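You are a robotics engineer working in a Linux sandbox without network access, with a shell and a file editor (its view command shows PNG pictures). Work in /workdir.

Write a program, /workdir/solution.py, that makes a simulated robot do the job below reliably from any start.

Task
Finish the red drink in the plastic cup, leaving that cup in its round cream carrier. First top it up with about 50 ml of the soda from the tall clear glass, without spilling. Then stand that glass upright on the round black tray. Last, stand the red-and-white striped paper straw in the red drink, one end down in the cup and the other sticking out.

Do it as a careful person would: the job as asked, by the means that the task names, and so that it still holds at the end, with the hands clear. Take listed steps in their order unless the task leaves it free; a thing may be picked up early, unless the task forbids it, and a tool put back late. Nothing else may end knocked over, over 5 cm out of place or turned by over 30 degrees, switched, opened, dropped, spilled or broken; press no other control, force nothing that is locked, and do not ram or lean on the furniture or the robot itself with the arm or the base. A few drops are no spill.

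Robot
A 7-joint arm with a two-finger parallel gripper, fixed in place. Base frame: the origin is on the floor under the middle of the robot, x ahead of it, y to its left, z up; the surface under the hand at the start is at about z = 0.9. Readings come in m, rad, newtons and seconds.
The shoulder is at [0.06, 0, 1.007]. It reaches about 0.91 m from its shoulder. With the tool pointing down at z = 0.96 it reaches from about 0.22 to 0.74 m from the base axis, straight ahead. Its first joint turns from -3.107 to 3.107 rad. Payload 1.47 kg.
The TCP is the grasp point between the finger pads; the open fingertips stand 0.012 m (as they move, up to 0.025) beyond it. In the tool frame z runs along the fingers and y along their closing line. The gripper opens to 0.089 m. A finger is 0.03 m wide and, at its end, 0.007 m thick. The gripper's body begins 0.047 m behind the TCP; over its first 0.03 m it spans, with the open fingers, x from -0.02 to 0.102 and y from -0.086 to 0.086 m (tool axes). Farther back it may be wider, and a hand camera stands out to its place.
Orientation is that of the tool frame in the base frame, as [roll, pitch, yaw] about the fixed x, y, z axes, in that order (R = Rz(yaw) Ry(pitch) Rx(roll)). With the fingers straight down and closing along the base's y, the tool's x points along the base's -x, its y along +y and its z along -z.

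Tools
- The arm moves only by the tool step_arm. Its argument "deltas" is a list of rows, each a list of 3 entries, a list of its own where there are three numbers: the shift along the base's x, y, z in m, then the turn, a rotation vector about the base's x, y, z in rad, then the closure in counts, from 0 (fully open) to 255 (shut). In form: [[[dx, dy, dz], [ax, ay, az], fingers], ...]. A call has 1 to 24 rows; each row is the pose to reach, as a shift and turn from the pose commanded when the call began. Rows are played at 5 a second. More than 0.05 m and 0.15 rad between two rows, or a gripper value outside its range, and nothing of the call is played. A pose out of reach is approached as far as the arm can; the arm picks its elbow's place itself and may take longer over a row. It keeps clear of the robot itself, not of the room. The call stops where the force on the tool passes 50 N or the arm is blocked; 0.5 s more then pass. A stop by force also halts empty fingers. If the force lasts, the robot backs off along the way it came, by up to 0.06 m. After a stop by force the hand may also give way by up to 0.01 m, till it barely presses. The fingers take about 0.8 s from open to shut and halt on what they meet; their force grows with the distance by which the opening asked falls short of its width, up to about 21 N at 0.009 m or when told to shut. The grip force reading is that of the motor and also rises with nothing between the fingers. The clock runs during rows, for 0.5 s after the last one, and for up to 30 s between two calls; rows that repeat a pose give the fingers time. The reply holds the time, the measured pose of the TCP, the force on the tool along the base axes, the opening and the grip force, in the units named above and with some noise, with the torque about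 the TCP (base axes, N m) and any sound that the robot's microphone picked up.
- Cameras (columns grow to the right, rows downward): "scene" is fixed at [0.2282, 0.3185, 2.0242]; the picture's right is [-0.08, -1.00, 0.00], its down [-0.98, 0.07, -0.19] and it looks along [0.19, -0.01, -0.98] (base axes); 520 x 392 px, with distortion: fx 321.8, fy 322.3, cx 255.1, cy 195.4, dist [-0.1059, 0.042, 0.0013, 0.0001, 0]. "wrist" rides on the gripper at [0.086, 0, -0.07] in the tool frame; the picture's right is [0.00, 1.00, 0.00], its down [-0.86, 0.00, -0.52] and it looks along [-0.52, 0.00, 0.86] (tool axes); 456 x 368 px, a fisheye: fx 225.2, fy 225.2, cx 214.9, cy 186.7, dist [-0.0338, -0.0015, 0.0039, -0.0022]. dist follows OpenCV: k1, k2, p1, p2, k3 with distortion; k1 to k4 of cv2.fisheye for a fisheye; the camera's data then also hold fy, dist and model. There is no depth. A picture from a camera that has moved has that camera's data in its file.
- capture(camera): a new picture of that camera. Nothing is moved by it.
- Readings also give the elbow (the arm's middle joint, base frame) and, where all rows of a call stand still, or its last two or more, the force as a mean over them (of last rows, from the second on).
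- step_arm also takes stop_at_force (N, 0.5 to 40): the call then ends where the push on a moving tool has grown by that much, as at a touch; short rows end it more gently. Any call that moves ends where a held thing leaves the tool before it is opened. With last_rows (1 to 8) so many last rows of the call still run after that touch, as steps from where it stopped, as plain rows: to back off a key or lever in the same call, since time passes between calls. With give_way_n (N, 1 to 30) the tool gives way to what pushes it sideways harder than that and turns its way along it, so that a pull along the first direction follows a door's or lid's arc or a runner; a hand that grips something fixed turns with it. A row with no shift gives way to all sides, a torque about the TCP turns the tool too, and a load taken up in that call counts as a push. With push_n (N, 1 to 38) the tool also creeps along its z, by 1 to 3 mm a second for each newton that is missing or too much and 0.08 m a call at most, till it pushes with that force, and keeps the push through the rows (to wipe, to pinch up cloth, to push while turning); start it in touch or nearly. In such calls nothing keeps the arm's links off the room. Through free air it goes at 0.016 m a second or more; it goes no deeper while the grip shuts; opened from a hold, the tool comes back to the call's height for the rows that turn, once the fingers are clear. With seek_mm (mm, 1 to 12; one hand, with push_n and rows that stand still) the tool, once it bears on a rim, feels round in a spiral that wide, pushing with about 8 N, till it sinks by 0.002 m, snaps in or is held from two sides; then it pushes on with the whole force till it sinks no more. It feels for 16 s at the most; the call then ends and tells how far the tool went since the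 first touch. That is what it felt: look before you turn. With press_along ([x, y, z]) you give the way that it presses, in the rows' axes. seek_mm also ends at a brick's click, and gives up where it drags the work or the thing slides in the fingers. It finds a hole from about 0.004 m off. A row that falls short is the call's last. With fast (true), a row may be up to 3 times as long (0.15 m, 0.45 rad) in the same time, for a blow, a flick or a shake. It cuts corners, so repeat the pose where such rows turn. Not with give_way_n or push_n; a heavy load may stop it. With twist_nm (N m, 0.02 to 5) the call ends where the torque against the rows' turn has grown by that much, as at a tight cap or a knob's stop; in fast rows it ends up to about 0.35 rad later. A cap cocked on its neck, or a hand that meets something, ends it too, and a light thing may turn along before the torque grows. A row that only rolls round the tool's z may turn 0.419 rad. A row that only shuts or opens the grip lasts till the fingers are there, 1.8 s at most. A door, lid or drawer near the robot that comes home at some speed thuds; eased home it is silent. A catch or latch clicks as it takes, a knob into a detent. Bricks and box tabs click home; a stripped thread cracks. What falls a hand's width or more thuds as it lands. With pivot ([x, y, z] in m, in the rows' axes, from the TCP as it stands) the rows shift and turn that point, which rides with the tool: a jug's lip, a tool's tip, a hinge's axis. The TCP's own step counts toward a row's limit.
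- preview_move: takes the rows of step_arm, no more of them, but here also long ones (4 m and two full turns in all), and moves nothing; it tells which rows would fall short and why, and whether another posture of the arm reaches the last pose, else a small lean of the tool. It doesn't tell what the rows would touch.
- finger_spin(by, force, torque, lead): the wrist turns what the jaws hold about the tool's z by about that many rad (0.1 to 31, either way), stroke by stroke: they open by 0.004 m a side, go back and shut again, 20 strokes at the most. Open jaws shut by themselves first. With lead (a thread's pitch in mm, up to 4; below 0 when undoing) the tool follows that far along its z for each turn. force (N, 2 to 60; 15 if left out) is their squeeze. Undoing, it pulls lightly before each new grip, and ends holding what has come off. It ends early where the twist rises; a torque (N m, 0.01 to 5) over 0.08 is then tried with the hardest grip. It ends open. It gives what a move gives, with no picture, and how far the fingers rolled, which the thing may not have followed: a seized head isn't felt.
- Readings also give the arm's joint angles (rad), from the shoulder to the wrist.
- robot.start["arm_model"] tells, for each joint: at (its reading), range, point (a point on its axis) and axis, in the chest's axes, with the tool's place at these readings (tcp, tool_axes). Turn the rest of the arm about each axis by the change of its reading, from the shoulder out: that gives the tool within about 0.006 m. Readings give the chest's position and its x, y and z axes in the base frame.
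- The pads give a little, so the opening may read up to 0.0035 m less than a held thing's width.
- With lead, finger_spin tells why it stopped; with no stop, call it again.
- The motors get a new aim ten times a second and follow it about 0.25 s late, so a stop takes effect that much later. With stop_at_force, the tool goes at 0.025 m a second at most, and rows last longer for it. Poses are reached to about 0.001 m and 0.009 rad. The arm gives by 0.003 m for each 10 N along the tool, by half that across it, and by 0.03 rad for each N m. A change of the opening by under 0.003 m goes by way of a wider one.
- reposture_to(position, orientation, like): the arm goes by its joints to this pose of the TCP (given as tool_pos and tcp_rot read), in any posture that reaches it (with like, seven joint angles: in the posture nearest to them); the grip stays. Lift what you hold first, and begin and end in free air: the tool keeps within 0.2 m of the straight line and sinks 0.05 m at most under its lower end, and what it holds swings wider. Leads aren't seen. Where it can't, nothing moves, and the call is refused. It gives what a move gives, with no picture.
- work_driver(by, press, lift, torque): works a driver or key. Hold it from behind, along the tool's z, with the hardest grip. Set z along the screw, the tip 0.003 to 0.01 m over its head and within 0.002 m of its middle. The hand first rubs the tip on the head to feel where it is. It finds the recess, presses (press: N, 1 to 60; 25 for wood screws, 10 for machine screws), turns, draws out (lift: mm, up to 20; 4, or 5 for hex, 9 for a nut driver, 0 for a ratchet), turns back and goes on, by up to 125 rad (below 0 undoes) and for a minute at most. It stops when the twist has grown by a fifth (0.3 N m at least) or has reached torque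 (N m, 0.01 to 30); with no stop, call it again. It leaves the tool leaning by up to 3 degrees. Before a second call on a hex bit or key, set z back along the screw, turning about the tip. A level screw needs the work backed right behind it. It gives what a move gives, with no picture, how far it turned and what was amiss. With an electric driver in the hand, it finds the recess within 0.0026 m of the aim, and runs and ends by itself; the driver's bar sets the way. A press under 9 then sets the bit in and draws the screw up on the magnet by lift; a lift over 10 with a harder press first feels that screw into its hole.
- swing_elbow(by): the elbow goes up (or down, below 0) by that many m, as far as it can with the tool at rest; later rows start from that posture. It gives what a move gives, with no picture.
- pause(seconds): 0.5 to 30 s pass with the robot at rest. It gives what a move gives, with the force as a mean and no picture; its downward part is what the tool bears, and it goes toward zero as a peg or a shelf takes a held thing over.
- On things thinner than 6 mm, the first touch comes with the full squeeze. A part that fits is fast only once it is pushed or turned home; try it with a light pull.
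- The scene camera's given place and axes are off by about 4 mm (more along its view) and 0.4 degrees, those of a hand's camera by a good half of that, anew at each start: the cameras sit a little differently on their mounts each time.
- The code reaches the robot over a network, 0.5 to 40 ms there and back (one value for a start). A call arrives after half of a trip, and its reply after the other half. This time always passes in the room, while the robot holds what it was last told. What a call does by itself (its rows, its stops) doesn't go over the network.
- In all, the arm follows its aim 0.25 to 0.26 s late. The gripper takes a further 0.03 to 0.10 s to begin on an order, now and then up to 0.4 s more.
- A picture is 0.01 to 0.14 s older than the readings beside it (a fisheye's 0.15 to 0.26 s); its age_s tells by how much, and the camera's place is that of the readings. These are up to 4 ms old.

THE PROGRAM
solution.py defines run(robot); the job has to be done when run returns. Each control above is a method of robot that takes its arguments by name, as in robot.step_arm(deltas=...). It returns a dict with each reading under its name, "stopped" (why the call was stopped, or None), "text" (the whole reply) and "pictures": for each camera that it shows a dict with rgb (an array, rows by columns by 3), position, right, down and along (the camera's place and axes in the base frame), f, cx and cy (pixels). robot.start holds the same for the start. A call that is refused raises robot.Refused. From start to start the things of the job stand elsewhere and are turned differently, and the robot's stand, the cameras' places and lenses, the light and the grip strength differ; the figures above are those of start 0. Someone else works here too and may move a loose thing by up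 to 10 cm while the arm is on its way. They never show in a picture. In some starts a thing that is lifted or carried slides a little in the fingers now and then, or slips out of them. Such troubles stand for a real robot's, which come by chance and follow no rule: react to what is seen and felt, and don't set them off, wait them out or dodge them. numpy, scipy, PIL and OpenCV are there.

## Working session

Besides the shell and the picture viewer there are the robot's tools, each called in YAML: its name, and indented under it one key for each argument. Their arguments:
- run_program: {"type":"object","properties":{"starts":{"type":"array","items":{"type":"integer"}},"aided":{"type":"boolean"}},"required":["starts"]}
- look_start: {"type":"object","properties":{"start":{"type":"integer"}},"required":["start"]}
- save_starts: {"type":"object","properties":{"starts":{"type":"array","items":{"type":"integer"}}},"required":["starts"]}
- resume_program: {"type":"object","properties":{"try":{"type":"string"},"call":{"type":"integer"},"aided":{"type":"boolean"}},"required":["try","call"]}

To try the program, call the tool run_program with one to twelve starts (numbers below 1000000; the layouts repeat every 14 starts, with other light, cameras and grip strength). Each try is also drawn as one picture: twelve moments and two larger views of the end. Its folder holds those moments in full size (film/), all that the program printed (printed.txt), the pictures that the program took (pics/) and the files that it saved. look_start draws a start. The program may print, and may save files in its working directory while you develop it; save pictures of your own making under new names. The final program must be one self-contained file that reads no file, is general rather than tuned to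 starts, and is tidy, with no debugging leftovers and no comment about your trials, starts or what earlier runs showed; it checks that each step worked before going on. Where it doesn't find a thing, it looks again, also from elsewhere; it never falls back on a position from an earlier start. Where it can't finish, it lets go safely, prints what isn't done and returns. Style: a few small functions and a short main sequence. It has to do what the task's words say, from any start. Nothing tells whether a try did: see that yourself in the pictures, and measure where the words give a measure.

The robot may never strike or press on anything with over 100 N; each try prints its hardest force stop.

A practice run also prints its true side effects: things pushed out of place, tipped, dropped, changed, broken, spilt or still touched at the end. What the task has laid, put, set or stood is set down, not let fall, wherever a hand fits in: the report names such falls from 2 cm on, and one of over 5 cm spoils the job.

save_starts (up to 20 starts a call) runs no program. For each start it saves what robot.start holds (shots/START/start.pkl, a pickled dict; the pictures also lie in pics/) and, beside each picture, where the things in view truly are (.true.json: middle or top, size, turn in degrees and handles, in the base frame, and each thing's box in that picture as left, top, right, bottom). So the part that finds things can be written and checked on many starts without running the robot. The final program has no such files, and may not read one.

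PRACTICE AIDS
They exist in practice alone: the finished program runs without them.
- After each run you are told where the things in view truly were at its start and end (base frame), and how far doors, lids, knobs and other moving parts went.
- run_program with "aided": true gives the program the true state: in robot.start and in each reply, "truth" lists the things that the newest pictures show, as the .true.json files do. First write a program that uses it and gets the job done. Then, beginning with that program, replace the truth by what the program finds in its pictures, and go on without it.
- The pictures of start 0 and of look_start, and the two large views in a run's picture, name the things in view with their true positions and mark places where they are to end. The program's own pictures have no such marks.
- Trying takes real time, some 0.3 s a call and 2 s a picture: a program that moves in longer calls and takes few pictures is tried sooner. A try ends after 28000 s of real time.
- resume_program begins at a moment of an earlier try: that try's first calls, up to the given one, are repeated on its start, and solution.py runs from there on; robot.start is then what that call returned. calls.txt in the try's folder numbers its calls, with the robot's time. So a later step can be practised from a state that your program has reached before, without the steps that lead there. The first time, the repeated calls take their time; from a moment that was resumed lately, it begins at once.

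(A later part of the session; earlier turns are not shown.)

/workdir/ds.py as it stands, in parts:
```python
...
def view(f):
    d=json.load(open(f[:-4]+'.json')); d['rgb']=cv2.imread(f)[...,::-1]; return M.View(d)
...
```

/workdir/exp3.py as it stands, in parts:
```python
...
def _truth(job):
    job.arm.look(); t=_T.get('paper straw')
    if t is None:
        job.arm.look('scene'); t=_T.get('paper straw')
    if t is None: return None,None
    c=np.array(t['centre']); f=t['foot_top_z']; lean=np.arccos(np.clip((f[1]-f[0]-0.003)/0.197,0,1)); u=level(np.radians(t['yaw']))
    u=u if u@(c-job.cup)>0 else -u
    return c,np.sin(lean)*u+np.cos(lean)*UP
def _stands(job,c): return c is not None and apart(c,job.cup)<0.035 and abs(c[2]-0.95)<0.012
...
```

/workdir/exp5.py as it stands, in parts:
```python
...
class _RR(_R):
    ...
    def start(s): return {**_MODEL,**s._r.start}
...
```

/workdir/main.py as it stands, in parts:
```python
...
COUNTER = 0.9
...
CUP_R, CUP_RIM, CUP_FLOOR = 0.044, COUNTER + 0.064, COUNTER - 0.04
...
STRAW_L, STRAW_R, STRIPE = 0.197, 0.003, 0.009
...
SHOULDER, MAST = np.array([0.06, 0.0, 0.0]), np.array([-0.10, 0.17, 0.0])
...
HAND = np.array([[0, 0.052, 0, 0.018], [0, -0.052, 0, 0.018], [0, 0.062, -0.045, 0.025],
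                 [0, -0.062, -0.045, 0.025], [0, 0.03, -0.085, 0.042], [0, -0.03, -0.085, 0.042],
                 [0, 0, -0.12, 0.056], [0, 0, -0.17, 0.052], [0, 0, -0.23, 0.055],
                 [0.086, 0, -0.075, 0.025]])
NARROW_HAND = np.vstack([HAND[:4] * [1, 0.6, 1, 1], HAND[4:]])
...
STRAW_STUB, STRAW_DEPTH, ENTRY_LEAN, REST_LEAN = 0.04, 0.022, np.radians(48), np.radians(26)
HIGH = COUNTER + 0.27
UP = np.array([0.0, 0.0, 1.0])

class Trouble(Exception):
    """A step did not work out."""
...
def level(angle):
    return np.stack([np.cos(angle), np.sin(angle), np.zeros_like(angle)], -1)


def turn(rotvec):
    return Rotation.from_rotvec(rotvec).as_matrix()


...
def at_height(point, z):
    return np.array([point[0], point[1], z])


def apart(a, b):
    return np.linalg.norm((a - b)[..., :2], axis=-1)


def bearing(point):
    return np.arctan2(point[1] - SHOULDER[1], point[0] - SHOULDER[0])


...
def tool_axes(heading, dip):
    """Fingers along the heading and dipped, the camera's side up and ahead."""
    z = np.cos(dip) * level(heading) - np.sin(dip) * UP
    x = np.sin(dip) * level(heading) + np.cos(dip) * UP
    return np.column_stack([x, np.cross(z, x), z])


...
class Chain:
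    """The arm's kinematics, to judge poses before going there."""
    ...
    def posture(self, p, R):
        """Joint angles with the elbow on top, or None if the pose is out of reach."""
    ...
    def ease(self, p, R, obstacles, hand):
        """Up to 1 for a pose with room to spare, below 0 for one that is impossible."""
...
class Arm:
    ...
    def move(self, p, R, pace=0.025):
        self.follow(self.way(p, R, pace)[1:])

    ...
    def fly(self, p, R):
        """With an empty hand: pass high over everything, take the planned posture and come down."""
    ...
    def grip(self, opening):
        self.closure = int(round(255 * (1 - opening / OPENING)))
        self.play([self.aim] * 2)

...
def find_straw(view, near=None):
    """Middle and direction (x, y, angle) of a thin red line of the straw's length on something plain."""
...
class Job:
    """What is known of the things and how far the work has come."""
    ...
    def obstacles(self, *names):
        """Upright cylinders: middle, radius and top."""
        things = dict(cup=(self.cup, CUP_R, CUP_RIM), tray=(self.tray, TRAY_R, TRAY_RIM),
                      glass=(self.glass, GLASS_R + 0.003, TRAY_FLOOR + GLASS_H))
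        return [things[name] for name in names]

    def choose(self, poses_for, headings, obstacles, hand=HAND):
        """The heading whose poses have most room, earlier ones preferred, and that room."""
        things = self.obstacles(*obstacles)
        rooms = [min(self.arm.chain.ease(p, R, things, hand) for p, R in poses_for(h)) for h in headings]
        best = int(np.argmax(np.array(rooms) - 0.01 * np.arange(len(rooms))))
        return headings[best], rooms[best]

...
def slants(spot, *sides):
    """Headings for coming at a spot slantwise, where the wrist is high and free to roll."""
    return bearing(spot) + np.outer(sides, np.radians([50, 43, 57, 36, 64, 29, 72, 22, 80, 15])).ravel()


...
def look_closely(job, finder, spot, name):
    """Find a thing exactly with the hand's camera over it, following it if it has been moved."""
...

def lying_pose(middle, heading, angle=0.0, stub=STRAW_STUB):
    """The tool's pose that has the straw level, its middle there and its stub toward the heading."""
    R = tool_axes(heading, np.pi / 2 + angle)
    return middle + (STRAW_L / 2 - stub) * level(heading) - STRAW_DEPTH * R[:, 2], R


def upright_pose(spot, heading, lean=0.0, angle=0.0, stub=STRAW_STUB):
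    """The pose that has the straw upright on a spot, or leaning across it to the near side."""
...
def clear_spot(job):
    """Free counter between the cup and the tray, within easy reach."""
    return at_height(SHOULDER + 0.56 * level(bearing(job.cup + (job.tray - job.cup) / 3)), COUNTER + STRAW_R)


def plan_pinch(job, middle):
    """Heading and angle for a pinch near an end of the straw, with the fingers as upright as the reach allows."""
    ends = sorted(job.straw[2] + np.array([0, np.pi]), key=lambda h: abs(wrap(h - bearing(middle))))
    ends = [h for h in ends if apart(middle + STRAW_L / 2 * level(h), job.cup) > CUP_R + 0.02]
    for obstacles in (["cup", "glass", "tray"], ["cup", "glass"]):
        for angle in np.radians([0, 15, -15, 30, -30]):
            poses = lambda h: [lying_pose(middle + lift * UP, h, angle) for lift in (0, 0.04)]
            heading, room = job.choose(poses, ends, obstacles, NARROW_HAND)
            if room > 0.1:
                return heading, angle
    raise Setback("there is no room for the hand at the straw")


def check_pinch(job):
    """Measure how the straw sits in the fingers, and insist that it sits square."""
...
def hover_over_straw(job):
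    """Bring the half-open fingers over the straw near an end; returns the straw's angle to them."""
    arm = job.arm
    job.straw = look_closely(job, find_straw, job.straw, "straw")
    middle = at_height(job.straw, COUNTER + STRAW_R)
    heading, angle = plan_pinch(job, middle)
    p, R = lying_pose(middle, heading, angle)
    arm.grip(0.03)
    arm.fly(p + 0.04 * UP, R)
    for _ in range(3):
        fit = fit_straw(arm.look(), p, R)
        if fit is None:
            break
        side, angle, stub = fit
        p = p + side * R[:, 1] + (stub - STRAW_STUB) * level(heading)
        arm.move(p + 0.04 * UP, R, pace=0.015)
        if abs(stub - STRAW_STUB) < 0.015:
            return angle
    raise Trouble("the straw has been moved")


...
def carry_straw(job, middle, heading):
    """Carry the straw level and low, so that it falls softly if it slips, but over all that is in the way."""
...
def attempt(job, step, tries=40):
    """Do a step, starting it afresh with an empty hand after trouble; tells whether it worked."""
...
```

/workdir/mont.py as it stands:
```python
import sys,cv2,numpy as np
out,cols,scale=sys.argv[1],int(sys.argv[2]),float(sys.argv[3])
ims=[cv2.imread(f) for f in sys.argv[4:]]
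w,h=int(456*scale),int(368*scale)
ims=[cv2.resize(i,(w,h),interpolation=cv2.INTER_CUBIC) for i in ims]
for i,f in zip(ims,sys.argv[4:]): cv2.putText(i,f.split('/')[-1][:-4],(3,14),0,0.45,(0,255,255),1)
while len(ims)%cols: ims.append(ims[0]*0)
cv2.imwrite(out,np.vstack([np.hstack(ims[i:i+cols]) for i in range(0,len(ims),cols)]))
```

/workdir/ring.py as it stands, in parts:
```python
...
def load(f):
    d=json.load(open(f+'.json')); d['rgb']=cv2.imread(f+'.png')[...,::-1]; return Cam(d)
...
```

View /workdir/runs/029_start147/film.png

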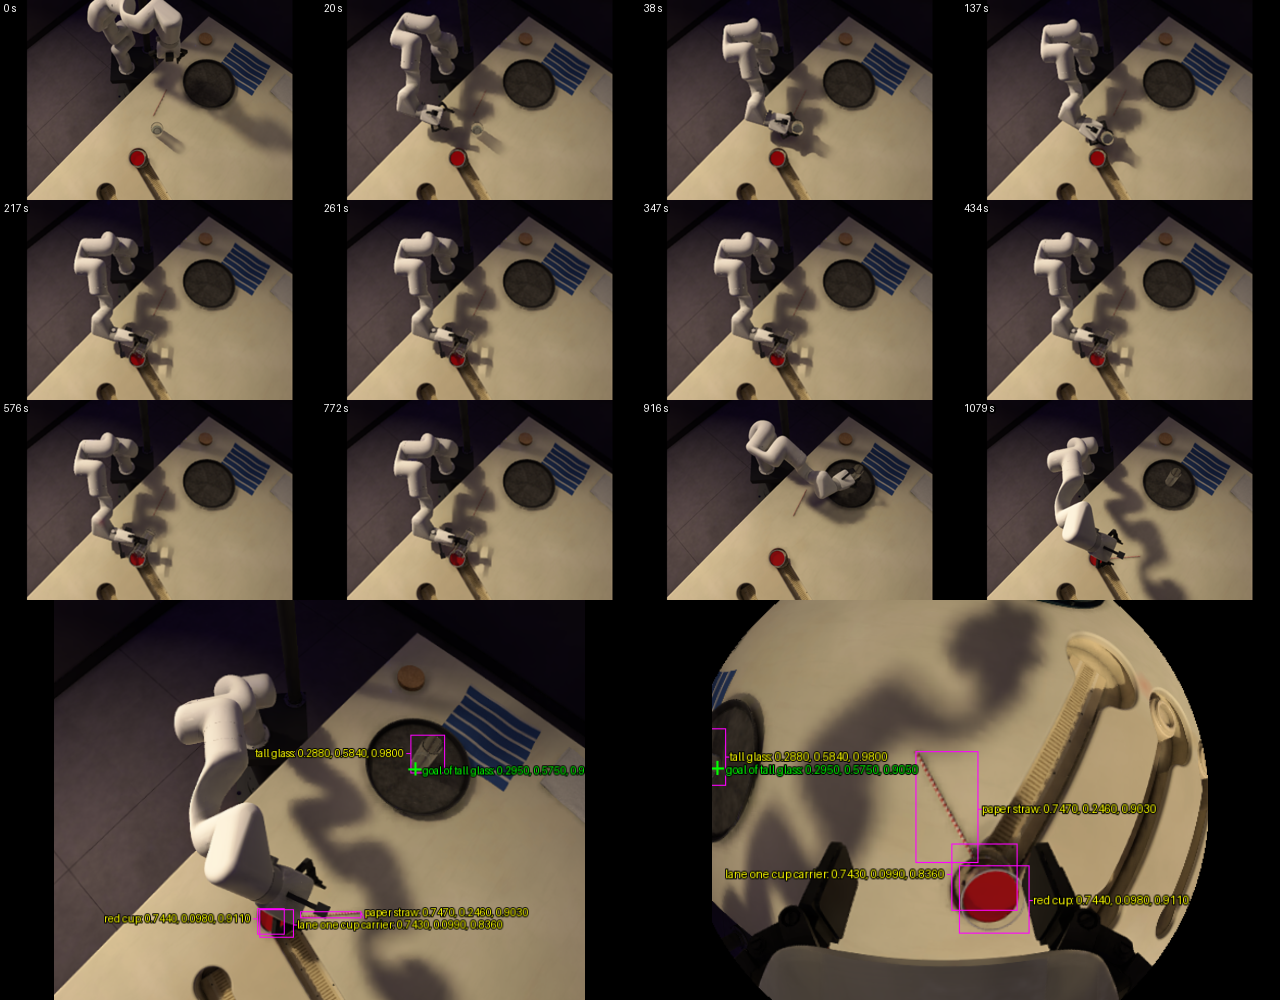

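```bash
cd /workdir; tail -90 runs/029_start147/calls.txt | awk '{printf "%s:%s:%s ", $1,$2,substr($4,1,3)} END {print ""}'; ls runs/029_start147/pics/*.png | tail -16; cat mk.sh; cat dbg.py; cat exp3.py; cat exp10.py
```

```text
189:961.8:ste 190:963.2:ste 191:965.1:ste 192:966.1:pau 193:966.1:cap 194:967.7:ste 195:971.4:ste 196:975.1:ste 197:976.1:pau 198:976.2:cap 199:980.1:ste 200:981.1:pau 201:981.1:cap 202:986.6:ste 203:987.8:ste 204:988.8:pau 205:988.8:cap 206:993.5:ste 207:995.3:ste 208:996.6:ste 209:998.5:ste 210:1000.1:ste 211:1001.8:rep 212:1002.6:ste 213:1003.6:pau 214:1003.6:cap 215:1004.7:ste 216:1006.2:rep 217:1007.0:ste 218:1008.7:ste 219:1009.7:pau 220:1009.7:cap 221:1011.8:ste 222:1013.4:rep 223:1014.1:ste 224:1015.1:pau 225:1015.1:cap 226:1018.9:ste 227:1019.9:pau 228:1020.0:cap 229:1021.8:ste 230:1022.7:ste 231:1025.7:ste 232:1026.7:pau 233:1026.8:cap 234:1027.9:ste 235:1029.5:rep 236:1030.2:ste 237:1031.9:ste 238:1032.9:pau 239:1033.0:cap 240:1034.9:ste 241:1036.8:rep 242:1037.6:ste 243:1038.7:pau 244:1038.7:cap 245:1040.1:ste 246:1041.1:ste 247:1044.1:ste 248:1045.1:pau 249:1045.1:cap 250:1046.4:ste 251:1048.0:rep 252:1048.7:ste 253:1050.5:ste 254:1051.5:pau 255:1051.5:cap 256:1053.5:ste 257:1055.9:rep 258:1057.4:ste 259:1058.4:pau 260:1058.5:cap 261:1059.9:ste 262:1060.8:ste 263:1063.8:ste 264:1064.8:pau 265:1064.9:cap 266:1066.0:ste 267:1067.5:rep 268:1068.3:ste 269:1070.1:ste 270:1071.1:pau 271:1071.1:cap 272:1073.1:ste 273:1074.8:rep 274:1075.5:ste 275:1076.5:pau 276:1076.5:cap 277:1078.0:ste 278:1078.9:ste 
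runs/029_start147/pics/232_wrist.png
runs/029_start147/pics/235_wrist.png
runs/029_start147/pics/239_wrist.png
runs/029_start147/pics/248_wrist.png
runs/029_start147/pics/254_wrist.png
runs/029_start147/pics/259_wrist.png
runs/029_start147/pics/263_wrist.png
runs/029_start147/pics/268_wrist.png
runs/029_start147/pics/274_wrist.png
runs/029_start147/pics/279_wrist.png
runs/029_start147/pics/284_wrist.png
runs/029_start147/pics/290_wrist.png
runs/029_start147/pics/295_wrist.png
runs/029_start147/pics/300_wrist.png
runs/029_start147/pics/306_wrist.png
runs/029_start147/pics/312_wrist.png
sed 's/^    return score > 0.33$/    print("    rim %.2f" % score); return score > 0.33/' main.py | cat - dbg.py "$@" > solution.py


# ======== dev hooks
np.set_printoptions(precision=3,suppress=True,linewidth=200)
import sys as _sys
_T={}
def _who(n=2):
    f=_sys._getframe(n); names=[]
    while f and f.f_code.co_name!='run':
        if f.f_code.co_name not in ('follow','move','shift','play','_play','<genexpr>','<lambda>','_look','_w'): names.append(f.f_code.co_name)
        f=f.f_back
    return '/'.join(names[:2][::-1])
_p=Arm.play
def _play(self,poses,**o):
    r=_p(self,poses,**o); s=self.state
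    F=np.array(s['ft_force'])
    if r or np.abs(F[:2]).max()>2 or F[2]>2 or F[2]<-6: print(' !play',s['time'],_who(),r,'F',F,'p',s['tool_pos'],'w',s['grip_width'])
    return r
Arm.play=_play
class _R:
    def __init__(s,r): s._r=r; s.n=0
    def __getattr__(s,k):
        a=getattr(s._r,k)
        if k in('start','Refused'): return a
        def f(**kw):
            s.n+=1; r=a(**kw)
            if k=='capture':
                _T.clear(); _T.update({t['name']:t for t in r.get('truth',[])})
            if k=='reposture_to': print(' repost',r['time'],np.array(r['joint angles']),'like',np.array(kw['like']),r['stopped'])
            return r
        return f
_l=Arm.look
def _look(self,camera='wrist'):
    v=_l(self,camera); s=self.state
    tt=' '.join(f"{n[-5:]}{_T[n]['centre']}t{_T[n]['tilt']}" for n in ('tall glass','paper straw') if n in _T)
    print(f" look#{self.robot.n} {s['time']} {_who()} {camera} p{s['tool_pos']} q{np.round(s['joint angles'],1)} w{s['grip_width']} {tt}")
    return v
Arm.look=_look
def _wrapf(name):
    f=globals()[name]
    def _w(*a,**k):
        _best[0]=9; r=f(*a,**k); print('   ',name,'->',r,('sc %.2f'%-_best[0]) if name=='fit_rim' else ''); return r
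    globals()[name]=_w
_mz=minimize
_best=[9]
def minimize(*a,**k):
    r=_mz(*a,**k); _best[0]=min(_best[0],r.fun); return r
for _n in ('drink_in_view','find_cup','find_glass','find_tray','find_straw','fit_rim','straw_in_cup','fit_straw','plan_pinch'): _wrapf(_n)
_wg=Arm.weigh
def _weigh(self,t):
    r=_wg(self,t); print(f'    weigh {t} {r:.3f}'); return r
Arm.weigh=_weigh
_run=run
def run(robot):
    import io,contextlib
    buf=io.StringIO()
    try:
        with contextlib.redirect_stdout(buf): _run(_R(robot))
    finally:
        open('log.txt','w').write(buf.getvalue())
        print('\n'.join(l[:150] for l in buf.getvalue().split('\n') if l and l[0]!=' '))


# ======== experiment: straw cycles, forced drops
_H={}
_ss=stand_straw
def stand_straw(job,h):
    _H['h']=h; _ss(job,h)
def _truth(job):
    job.arm.look(); t=_T.get('paper straw')
    if t is None:
        job.arm.look('scene'); t=_T.get('paper straw')
    if t is None: return None,None
    c=np.array(t['centre']); f=t['foot_top_z']; lean=np.arccos(np.clip((f[1]-f[0]-0.003)/0.197,0,1)); u=level(np.radians(t['yaw']))
    u=u if u@(c-job.cup)>0 else -u
    return c,np.sin(lean)*u+np.cos(lean)*UP
def _stands(job,c): return c is not None and apart(c,job.cup)<0.035 and abs(c[2]-0.95)<0.012
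def _regrasp(job,c,d,far):
    arm=job.arm; z=level(_H['h']); y=np.cross(z,d); y/=np.linalg.norm(y); R=np.column_stack([np.cross(y,z),y,z])
    p=c+0.0585*d-0.0222*z
    if far:
        arm.grip(0.05); q,Q=upright_pose(at_height(job.cup,CUP_FLOOR+0.02),_H['h']); arm.fly(q-0.1*z,Q); arm.move(p-0.07*z,R)
    arm.move(p,R); arm.grip(0.001); job.pinch=(-np.arcsin(d@z),STRAW_STUB)
    if arm.width()<0.003: raise Trouble('exp: missed')
    arm.move(*upright_pose(at_height(job.cup,CUP_FLOOR+0.02),_H['h'],0,*job.pinch),pace=0.012)
def _drop(job):
    job.arm.grip(0.02); job.arm.grip(0.001)
def _run(robot):
    job=Job(robot); arm=job.arm; rng=np.random.default_rng(int(robot.start['tool_pos'][0]*1e4)+SEED)
    attempt(job,survey); job.cup=look_closely(job,find_cup,job.cup,'cup'); print('tray',attempt(job,glass_to_tray))
    n=0
    while arm.state['time']<TMAX:
        ok=attempt(job,straw_to_cup,6); c,d=_truth(job); print('T%.0f result'%arm.state['time'],ok,'truly',_stands(job,c),c,d)
        if not _stands(job,c) or 'h' not in _H: return
        try:
            for i in range(NSHORT):
                _regrasp(job,c,d,i==0); stand_straw(job,_H['h']); c,d=_truth(job); n+=1
                print('    short',_stands(job,c),c-job.cup,d)
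                if not _stands(job,c): raise Trouble('exp: TOPPLED after %d'%n)
            _regrasp(job,c,d,NSHORT==0); h=_H['h']; spot=clear_spot(job); h1=h+bearing(spot)-bearing(job.cup)
            arm.move(*upright_pose(at_height(job.cup,CUP_RIM+0.02),h,0,*job.pinch),pace=0.015)
            kind=rng.choice(KINDS); t=rng.uniform(0,1)
            goal=upright_pose(at_height(spot,CUP_RIM+0.02),h1,0,*job.pinch)
            if kind=='transit': arm.move(*arm.between(*goal,0.7*t))
            else:
                arm.move(*goal); goal=lying_pose(at_height(spot,0.997),h1,*job.pinch)
                if kind=='turn': arm.move(*arm.between(*goal,0.8*t))
                else:
                    arm.move(*goal); az=bearing(job.cup)+np.radians(75+130*t)
                    m=at_height(job.cup+0.07*level(az),CUP_RIM+0.012); carry_straw(job,m,az); arm.move(*lying_pose(m,az,*job.pinch))
            _drop(job); arm.wait(2); c,d=_truth(job); print('forced',kind,'%.2f'%t,'->',c,d,'n',n)
        except Trouble as e: print('exp trouble',e)
        attempt(job,let_go,4)
SEED,TMAX,NSHORT,KINDS=2,500,0,['rim']

# ======== experiment: forced drops on the slanted approach; full pour only in layouts 2 and 11
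_D=dict(n=0,rng=None)
_bs=bring_straw
def bring_straw(job,heading):
    if _D['n']<=0: return _bs(job,heading)
    arm=job.arm; rng=_D['rng']; spot=clear_spot(job); h1=heading+bearing(spot)-bearing(job.cup)
    carry_straw(job,spot,h1); check_pinch(job)
    arm.move(*upright_pose(at_height(spot,CUP_RIM+0.02),h1,ENTRY_LEAN,*job.pinch),pace=0.02); check_pinch(job)
    t=rng.uniform(0.45,1.5); goal=upright_pose(at_height(job.cup,CUP_RIM+0.02),heading,ENTRY_LEAN,*job.pinch)
    arm.move(*arm.between(*goal,min(t,1)),pace=0.02)
    if t>1.05:
        check_pinch(job)
        arm.follow([upright_pose(at_height(job.cup,z),heading,lean,*job.pinch) for z,lean in np.linspace([CUP_RIM+0.02,ENTRY_LEAN],[CUP_RIM-0.025,0],20)[:int(20*(t-1))]])
    _D['n']-=1; _drop(job); arm.wait(2); c,d=_truth(job); print('forced','%.2f'%t,'->',None if c is None else c-job.cup,d)
    raise Trouble('exp: dropped')
def _run(robot):
    job=Job(robot); arm=job.arm; _D['rng']=np.random.default_rng(int(robot.start['tool_pos'][0]*1e4)+5)
    attempt(job,survey)
    full=job.glass is not None and min(apart(job.glass,np.array(g)) for g in ([0.419,0.393,0],[0.666,0.385,0]))<0.02
    if full: print('top',attempt(job,top_up,4))
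    else: job.cup=look_closely(job,find_cup,job.cup,'cup'); _D['n']=4
    ok=attempt(job,glass_to_tray,4); print('tray',ok)
    if not ok: return
    ok=attempt(job,straw_to_cup,14); c,d=_truth(job); print('T%.0f result'%arm.state['time'],ok,'truly',_stands(job,c),c,d)
```

```bash
cd /workdir && ls runs/029_start147/pics/*.png | tail -20 | head -8; python mont.py /tmp/m147.png 3 1 $(ls runs/029_start147/pics/*wrist.png | tail -17 | head -6)
cat > t35.py <<'E'
import pickle,numpy as np
from main import *
st=pickle.load(open('shots/7/start.pkl','rb')); ch=Chain(st)
print('cols: direction to radial 0,15,..90 ; entry: what is needed')
for r in np.arange(0.62,0.90,0.02):
    row=[]
    for d in np.radians([0,15,30,45,60,75,90]):
        m=at_height(SHOULDER+r*level(0.3),COUNTER+STRAW_R); hs=[0.3+d,0.3+d+np.pi]
        def ok(angles,stubs,rolls):
            for h in hs:
                for a in np.radians(angles):
                    for s in stubs:
                        for ro in np.radians(rolls):
                            p,R=lying_pose(m,h,a,s); tip=p+STRAW_DEPTH*R[:,2]
                            R=turn(ro*level(h))@R; p=tip-STRAW_DEPTH*R[:,2]
                            if min(ch.ease(p+l*UP,R,[],NARROW_HAND) for l in (0.04,))>0.1: return True
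        A=[0,15,-15,30,-30]
        row.append('now ' if ok(A,[.04],[0]) else 'any ' if ok([-30,30],[.1,.16],[0]) else 'a45 ' if ok([-45,45],[.04,.16],[0]) else 'r10 ' if ok([0,-30],[.04,.16],[10,-10]) else 'r20 ' if ok([0,-30],[.04,.16],[20,-20]) else 'r30 ' if ok([0,-30],[.04,.16],[30,-30]) else '--- ')
    print('%.2f'%r,*row,flush=True)
E
time python t35.py
```

```text
runs/029_start147/pics/208_wrist.png
runs/029_start147/pics/212_wrist.png
runs/029_start147/pics/218_wrist.png
runs/029_start147/pics/227_wrist.png
runs/029_start147/pics/232_wrist.png
runs/029_start147/pics/235_wrist.png
runs/029_start147/pics/239_wrist.png
runs/029_start147/pics/248_wrist.png
cols: direction to radial 0,15,..90 ; entry: what is needed
0.62 now  now  now  now  now  now  now 
0.64 now  now  now  now  now  now  now 
0.66 now  now  now  now  now  now  now 
0.68 now  now  now  now  now  now  now 
0.70 now  now  now  now  now  now  r10 
0.72 now  now  now  now  now  now  r10 
0.74 now  now  now  now  now  r10  r10 
0.76 now  now  now  now  now  r10  r20 
0.78 any  now  now  now  now  r20  r20 
0.80 any  now  now  now  a45  r20  r30 
0.82 any  now  now  now  r10  r30  r30 
0.84 any  now  now  a45  r20  r30  --- 
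0.86 any  now  now  a45  r30  ---  --- 
0.88 any  now  a45  r20  r30  ---  --- 
0.90 a45  a45  a45  r30  ---  ---  --- 
real	0m14.014s
user	0m13.988s
sys	0m0.076s
```

View /tmp/m147.png

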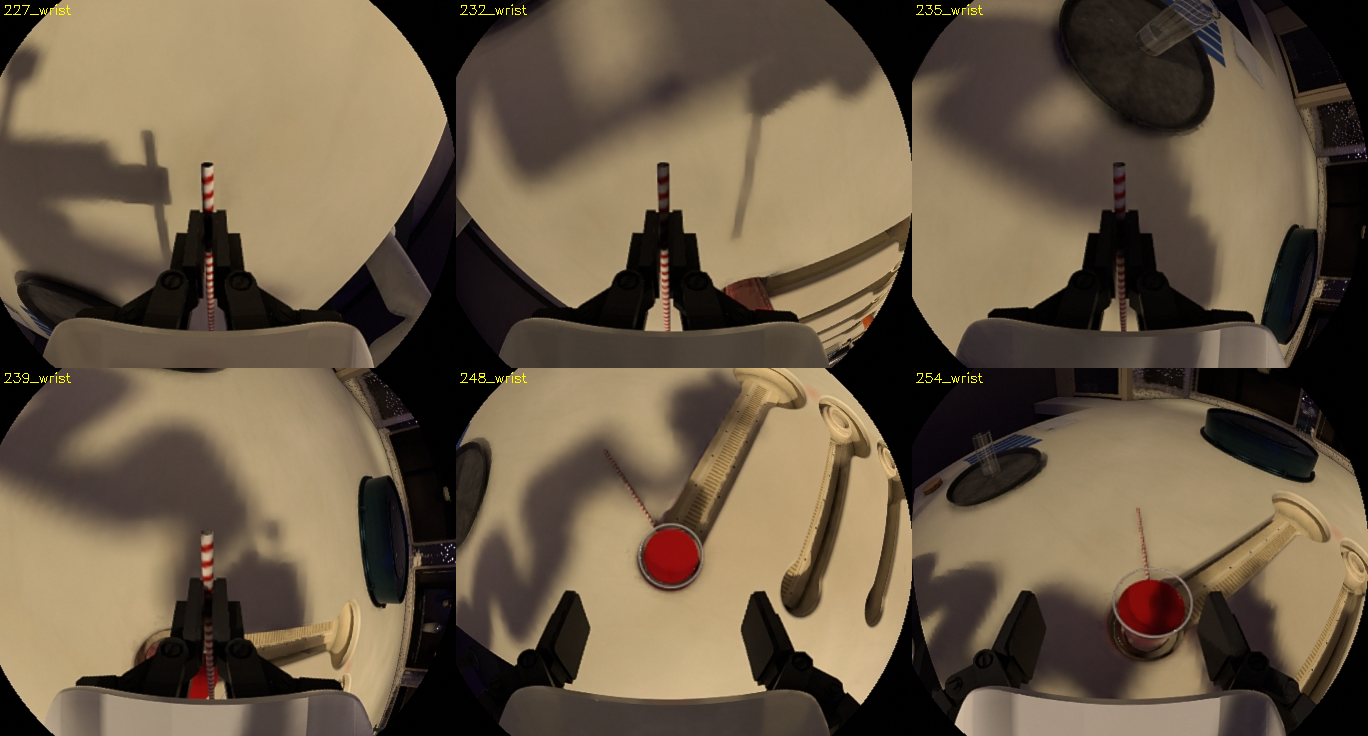

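```bash
cd /workdir && cat > t36.py <<'E'
import pickle,numpy as np,ds
from main import *
st=pickle.load(open('shots/7/start.pkl','rb')); ch=Chain(st)
cup=np.array([0.744,0.098,0]); 
for k in (259,263,279,295,312):
    v=ds.view(f'runs/029_start147/pics/{k}_wrist.png'); print(k,find_straw(v,np.array([0.747,0.246,0])))
m=np.array([0.747,0.246,0.903])
for h in np.radians([91,-89]):
  for s in (0.04,0.07,0.1):
    out=[]
    for a in (0,-15,-22,-30,-38,-45,15,30,45):
        P=[lying_pose(m+l*UP,h,np.radians(a),s) for l in (0,0.04)]
        out.append('%d:%.2f/%.2f'%(a,min(ch.ease(*p,[],NARROW_HAND) for p in P),min(ch.ease(*p,[(cup,CUP_R,CUP_RIM)],NARROW_HAND) for p in P)))
    print(round(np.degrees(h)),s,*out)
print(ch.posture(*lying_pose(m+0.04*UP,np.radians(91),np.radians(-30))),ch.posture(*lying_pose(m+0.04*UP,np.radians(91),np.radians(-45))))
E
python t36.py; grep -h "plan_pinch\|forced" runs/026_*/log.txt | awk '/forced/{print} /plan_pinch/{if ($0 !~ /, np.float64\(0.0\)/ && $0 !~ /, 0.0\)/) print}' | head -60
```

```text
259 [0.74310633 0.24497251 1.60351417]
263 [0.74320166 0.24590026 1.59466459]
279 [0.74315066 0.24547346 1.59393861]
295 [0.74294694 0.24646415 1.5942349 ]
312 [0.74294817 0.24646422 1.59292288]
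91 0.04 0:-9.00/-9.00 -15:-9.00/-9.00 -22:-9.00/-9.00 -30:-9.00/-9.00 -38:0.64/0.64 -45:0.99/0.70 15:-9.00/-9.00 30:-9.00/-9.00 45:-9.00/-9.00
91 0.07 0:-9.00/-9.00 -15:-9.00/-9.00 -22:-9.00/-9.00 -30:0.28/0.28 -38:0.85/0.48 -45:1.00/-0.20 15:-9.00/-9.00 30:-9.00/-9.00 45:-9.00/-9.00
91 0.1 0:-9.00/-9.00 -15:-9.00/-9.00 -22:-9.00/-9.00 -30:0.63/0.54 -38:1.00/-0.11 -45:1.00/-0.66 15:-9.00/-9.00 30:-9.00/-9.00 45:-9.00/-9.00
-89 0.04 0:-9.00/-9.00 -15:-9.00/-9.00 -22:-9.00/-9.00 -30:-9.00/-9.00 -38:-9.00/-9.00 -45:-9.00/-9.00 15:-9.00/-9.00 30:0.87/-1.00 45:1.00/-1.09
-89 0.07 0:-9.00/-9.00 -15:-9.00/-9.00 -22:-9.00/-9.00 -30:-9.00/-9.00 -38:-9.00/-9.00 -45:-9.00/-9.00 15:-9.00/-9.00 30:0.78/-1.00 45:1.00/-1.04
-89 0.1 0:-9.00/-9.00 -15:-9.00/-9.00 -22:-9.00/-9.00 -30:-9.00/-9.00 -38:-9.00/-9.00 -45:-9.00/-9.00 15:-9.00/-9.00 30:0.62/-1.00 45:1.00/-1.00
None [ 0.18426921  0.9778609   0.          0.79494606  0.80592729  1.31041821
 -1.59830396]
forced 0.59 -> [-0.17   0.094  0.903] [-0.966  0.259  0.025]
forced 0.49 -> [-0.193  0.112  0.903] [-0.961  0.276  0.025]
forced 1.05 -> [-0.087  0.074  0.903] [-0.992  0.122  0.025]
forced 0.81 -> [-0.099  0.058  0.939] [-0.832  0.388  0.396]
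forced 0.50 -> [-0.169  0.099  0.903] [-0.956  0.292  0.025]
forced 0.79 -> [-0.105  0.061  0.938] [-0.847  0.377  0.376]
forced 0.54 -> [-0.178  0.104  0.903] [-0.945  0.325  0.025]
forced 1.12 -> [-0.088  0.053  0.941] [-0.754  0.508  0.416]
forced 0.90 -> [0.006 0.089 0.945] [-0.016  0.892  0.452]
forced 0.56 -> [0.003 0.192 0.903] [-0.242  0.97   0.025]
forced 1.31 -> [-0.002  0.041  0.969] [-0.086  0.698  0.711]
forced 0.68 -> [0.002 0.166 0.903] [-0.225  0.974  0.025]
forced 0.62 -> [-0.153  0.117  0.903] [-0.939  0.342  0.025]
forced 0.56 -> [-0.16   0.132  0.903] [-0.92   0.391  0.025]
forced 0.55 -> [-0.166  0.134  0.903] [-0.92   0.391  0.025]
forced 0.57 -> [-0.158  0.122  0.903] [-0.945  0.325  0.025]
forced 1.37 -> [-0.007  0.026  0.947] [-0.184  0.48   0.858]
forced 0.82 -> [-0.085  0.07   0.939] [-0.805  0.446  0.391]
forced 1.28 -> [-0.039  0.029  0.974] [-0.737  0.409  0.538]
forced 0.88 -> [-0.004  0.087  0.946] [-0.108  0.883  0.457]
forced 1.27 -> [-0.005  0.046  0.973] [-0.162  0.76   0.629]
forced 1.39 -> [-0.023  0.006  0.947] [-0.483  0.148  0.863]
forced 0.76 -> [-0.099  0.093  0.903] [-0.798  0.602  0.025]
forced 0.67 -> [-0.132  0.118  0.903] [-0.829  0.559  0.025]
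forced 0.45 -> [-0.172  0.146  0.903] [-0.857  0.515  0.025]
forced 0.63 -> [-0.138  0.126  0.903] [-0.829  0.559  0.025]
```

```bash
cd /workdir && cat > t37.py <<'E'
import pickle,numpy as np
from main import *
st=pickle.load(open('shots/7/start.pkl','rb')); ch=Chain(st)
class Rb: start=st
for cup,tray in (([0.744,0.098,0],[0.295,0.575,0]),([0.709,0.204,0],[0.235,0.618,0]),([0.709,0.133,0],[0.146,0.465,0]),([0.545,-0.458,0],[0.675,0.162,0]),([0.545,-0.408,0],[0.5,0.22,0])):
    job=Job(Rb); job.cup=np.array(cup); job.tray=job.glass=np.array(tray)
    poses = lambda h: [upright_pose(at_height(job.cup, z), h, lean) for z, lean in ((CUP_RIM + 0.02, ENTRY_LEAN), (CUP_RIM, 0.0), (CUP_FLOOR, REST_LEAN))]
    hs=slants(job.cup,1,-1); h,room=job.choose(poses,hs,["tray","glass"])
    x=poses(h)[0][1][:,0]
    print('r %.3f'%apart(job.cup,SHOULDER),'slant %.0f room %.2f'%(np.degrees(h-bearing(job.cup)),room),'lean dir %.0f'%np.degrees(np.arctan2(x[1],x[0])-bearing(job.cup)),
      ['%.0f:'%np.degrees(k-bearing(job.cup))+'/'.join('%.1f'%ch.ease(p,R,job.obstacles('tray','glass'),HAND) for p,R in poses(k)) for k in sorted(hs[:10])])
cup=np.array([0.744,0.098,0]); ob=[(cup,CUP_R,CUP_RIM)]
for dist,dev in ((0.15,0),(0.15,15),(0.15,-15),(0.19,0),(0.19,15)):
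    row=[]
    for phi in range(40,140,5):
        m=at_height(cup+dist*level(bearing(cup)+np.radians(phi)),COUNTER+STRAW_R); d=bearing(cup)+np.radians(phi+dev)
        def ok(angles,stubs,rolls):
            for h in (d,d+np.pi):
                for a in np.radians(angles):
                    for s in stubs:
                        for ro in np.radians(rolls):
                            p,R=lying_pose(m,h,a,s); tip=p+STRAW_DEPTH*R[:,2]
                            R=turn(ro*level(h))@R; p=tip-STRAW_DEPTH*R[:,2]
                            if all(ch.ease(p+l*UP,R,ob,NARROW_HAND)>0.1 for l in (0.04,0)): return True
        row.append('%d:'%phi+('now' if ok([0,15,-15,30,-30],[.04],[0]) else 'a45' if ok([-45],[.04],[0]) else 'a55' if ok([-55],[.04],[0]) else 'any' if ok([-30,-40],[.07,.1],[0]) else 'r5 ' if ok([0,-30,-45],[.04],[5,-5]) else 'r10' if ok([0,-30,-45],[.04],[10,-10]) else '---'))
    print(dist,dev,*row,flush=True)
E
python t37.py
```

```text
r 0.691 slant 80 room 0.95 lean dir 138 ['15:0.4/1.0/-9.0', '22:0.5/1.0/-9.0', '29:0.7/1.0/-9.0', '36:0.9/1.0/0.1', '43:1.0/1.0/0.3', '50:1.0/1.0/0.5', '57:1.0/1.0/0.6', '64:1.0/1.0/0.8', '72:1.0/1.0/0.9', '80:1.0/1.0/1.0']
r 0.680 slant 80 room 1.00 lean dir 138 ['15:0.3/1.0/-9.0', '22:0.5/1.0/-9.0', '29:0.7/1.0/-9.0', '36:0.9/1.0/0.1', '43:1.0/1.0/0.3', '50:1.0/1.0/0.4', '57:1.0/1.0/0.6', '64:1.0/1.0/0.7', '72:1.0/1.0/0.9', '80:1.0/1.0/1.0']
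r 0.662 slant 80 room 0.96 lean dir 138 ['15:0.3/1.0/-9.0', '22:0.4/1.0/-9.0', '29:0.6/1.0/-9.0', '36:0.9/1.0/0.0', '43:1.0/1.0/0.2', '50:1.0/1.0/0.4', '57:1.0/1.0/0.5', '64:1.0/1.0/0.7', '72:1.0/1.0/0.8', '80:1.0/1.0/1.0']
r 0.667 slant 80 room 0.99 lean dir 138 ['15:0.3/1.0/-9.0', '22:0.4/1.0/-9.0', '29:0.6/1.0/-9.0', '36:0.9/1.0/0.0', '43:1.0/1.0/0.2', '50:1.0/1.0/0.4', '57:1.0/1.0/0.5', '64:1.0/1.0/0.7', '72:1.0/1.0/0.8', '80:1.0/1.0/1.0']
r 0.634 slant 80 room 0.83 lean dir 138 ['15:0.2/1.0/-9.0', '22:0.3/1.0/-9.0', '29:0.6/1.0/-9.0', '36:0.8/1.0/-9.0', '43:1.0/1.0/0.2', '50:1.0/1.0/0.3', '57:1.0/1.0/0.4', '64:1.0/1.0/0.6', '72:1.0/1.0/0.7', '80:1.0/1.0/0.8']
0.15 0 40:a45 45:a45 50:a45 55:a45 60:a45 65:a45 70:a45 75:a45 80:a45 85:now 90:now 95:now 100:now 105:now 110:now 115:now 120:now 125:now 130:now 135:now
0.15 15 40:r10 45:r10 50:r10 55:r10 60:r10 65:r10 70:r10 75:r10 80:r5  85:r5  90:r5  95:now 100:now 105:now 110:now 115:now 120:now 125:now 130:now 135:now
0.15 -15 40:a45 45:a45 50:a45 55:a45 60:a45 65:a45 70:now 75:now 80:now 85:now 90:now 95:now 100:now 105:now 110:now 115:now 120:now 125:now 130:now 135:now
0.19 0 40:any 45:any 50:any 55:a55 60:a55 65:a55 70:a55 75:a45 80:a45 85:a45 90:now 95:now 100:now 105:now 110:now 115:now 120:now 125:now 130:now 135:now
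0.19 15 40:--- 45:--- 50:--- 55:--- 60:--- 65:--- 70:--- 75:r10 80:r10 85:r10 90:r5  95:now 100:now 105:now 110:now 115:now 120:now 125:now 130:now 135:now
```

```bash
cd /workdir && python - <<'E'
s=open('main.py').read()
def rep(a,b):
    global s
    assert s.count(a)==1,a
    s=s.replace(a,b)
rep('''HIGH = COUNTER + 0.27
''','''# Ways to pinch the straw, best first: the fingers' angle from upright and their skew to the straw's line.
PINCHES = np.radians([(0, 0), (15, 0), (-15, 0), (30, 0), (-30, 0), (-45, 0),
                      (-45, 20), (-45, -20), (-45, 40), (-45, -40)])
HIGH = COUNTER + 0.27
''')
rep('''def lying_pose(middle, heading, angle=0.0, stub=STRAW_STUB):''','''def lying_pose(middle, heading, angle=0.0, stub=STRAW_STUB, skew=0.0):''')
rep('''    R = tool_axes(heading, np.pi / 2 + angle)
    return middle''','''    R = tool_axes(heading + skew, np.pi / 2 + angle)
    return middle''')
rep('''    """Heading and angle for a pinch near an end of the straw, with the fingers as upright as the reach allows."""''',
    '''    """Heading, angle and skew of the best pinch near an end of the straw that the reach allows."""''')
rep('''        for angle in np.radians([0, 15, -15, 30, -30]):
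            poses = lambda h: [lying_pose(middle + lift * UP, h, angle) for lift in (0, 0.04)]''',
'''        for angle, skew in PINCHES:
            poses = lambda h: [lying_pose(middle + lift * UP, h, angle, skew=skew) for lift in (0, 0.04)]''')
rep('''                return heading, angle
''','''                return heading, angle, skew
''')
rep('''    heading, angle = plan_pinch(job, middle)
    p, R = lying_pose(middle, heading, angle)
    arm.grip(0.03)
    arm.fly(p + 0.04 * UP, R)
''','''    heading, angle, skew = plan_pinch(job, middle)
    p, R = lying_pose(middle, heading, angle, skew=skew)
    arm.grip(0.03)
    arm.fly(p + 0.04 * UP, R)
    if skew:
        return angle
''')
open('main.py','w').write(s)
E
cat > t38.py <<'E'
import pickle,numpy as np
from main import *
st=pickle.load(open('shots/7/start.pkl','rb'))
class Rb: start=st
job=Job(Rb); job.cup=cup=np.array([0.744,0.098,0]); job.tray=job.glass=np.array([0.295,0.575,0])
for dist,dev in ((0.15,0),(0.15,15),(0.15,35),(0.19,0),(0.19,15),(0.25,15),(0.09,60),(0.07,90)):
    row=[]
    for phi in range(40,190,15):
        m=at_height(cup+dist*level(bearing(cup)+np.radians(phi)),COUNTER+STRAW_R); job.straw=at_height(m,bearing(cup)+np.radians(phi+dev))
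        try: h,a,k=plan_pinch(job,m); row.append('%d:%d/%d'%(phi,round(np.degrees(a)),round(np.degrees(k))))
        except Setback: row.append('%d:---'%phi)
    print(dist,dev,*row,flush=True)
E
time python t38.py
cat > exp12.py <<'E'

# ======== experiment: straws laid far out
_D=dict(n=3,rng=None)
_bs=bring_straw
def bring_straw(job,heading):
    if _D['n']<=0: return _bs(job,heading)
    arm=job.arm; rng=_D['rng']; spot=clear_spot(job); b=bearing(job.cup)
    for _ in range(200):
        phi=rng.uniform(68,100); dev=rng.uniform(-10,30); dist=rng.uniform(0.16,0.27)
        m=at_height(job.cup+dist*level(b+np.radians(phi)),COUNTER+STRAW_R); d=b+np.radians(phi+dev)
        if apart(m,SHOULDER)<0.70: continue
        job.straw=at_height(m,d)
        try: h,a,k=plan_pinch(job,m)
        except Setback: continue
        if a<-0.7 and (abs(k)>0)==(_D['n']!=3): break
    carry_straw(job,spot,d); check_pinch(job)
    def pose(z):
        p,R=lying_pose(m+z*UP,d,*job.pinch); tip=p+STRAW_DEPTH*R[:,2]
        R=max((turn(s*0.6*level(d))@R for s in (1,-1)),key=lambda Q:Q[:,2]@level(bearing(m)))
        return tip-STRAW_DEPTH*R[:,2],R
    arm.move(*pose(0.1)); arm.move(*pose(0.012),pace=0.012)
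    _D['n']-=1; arm.grip(0.016); arm.move(*pose(0.08)); arm.grip(0.001); c,_=_truth(job)
    print('forced phi %.0f dev %.0f r %.3f plan %.0f/%.0f'%(phi,dev,apart(m,SHOULDER),np.degrees(a),np.degrees(k)),m,'->',c)
    raise Trouble('exp: laid far')
def _run(robot):
    job=Job(robot); arm=job.arm; _D['rng']=np.random.default_rng(int(robot.start['tool_pos'][0]*1e4)+7)
    attempt(job,survey); job.cup=look_closely(job,find_cup,job.cup,'cup')
    ok=attempt(job,glass_to_tray,4); print('tray',ok)
    if not ok: return
    ok=attempt(job,straw_to_cup,16); c,d=_truth(job); print('T%.0f result'%arm.state['time'],ok,'truly',_stands(job,c),c,d)
E
./mk.sh exp3.py exp12.py
```

```text
0.15 0 40:-45/0 55:-45/0 70:-45/0 85:-30/0 100:0/0 115:0/0 130:0/0 145:0/0 160:0/0 175:15/0
0.15 15 40:-45/-20 55:-45/-20 70:-45/-20 85:-45/-20 100:0/0 115:0/0 130:0/0 145:0/0 160:0/0 175:0/0
0.15 35 40:-45/-40 55:-45/-20 70:-45/20 85:15/0 100:0/0 115:0/0 130:0/0 145:0/0 160:0/0 175:0/0
0.19 0 40:--- 55:-45/-20 70:-45/-20 85:-45/0 100:0/0 115:0/0 130:0/0 145:0/0 160:0/0 175:0/0
0.19 15 40:-45/-40 55:-45/-20 70:-45/-20 85:-45/20 100:0/0 115:0/0 130:0/0 145:0/0 160:0/0 175:0/0
0.25 15 40:--- 55:--- 70:-45/-40 85:-45/-20 100:0/0 115:0/0 130:0/0 145:0/0 160:0/0 175:0/0
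0.09 60 40:--- 55:--- 70:15/0 85:0/0 100:0/0 115:0/0 130:30/0 145:0/0 160:0/0 175:0/0
0.07 90 40:15/0 55:15/0 70:15/0 85:15/0 100:30/0 115:15/0 130:15/0 145:15/0 160:15/0 175:15/0
real	0m11.404s
user	0m11.521s
sys	0m0.052s
```

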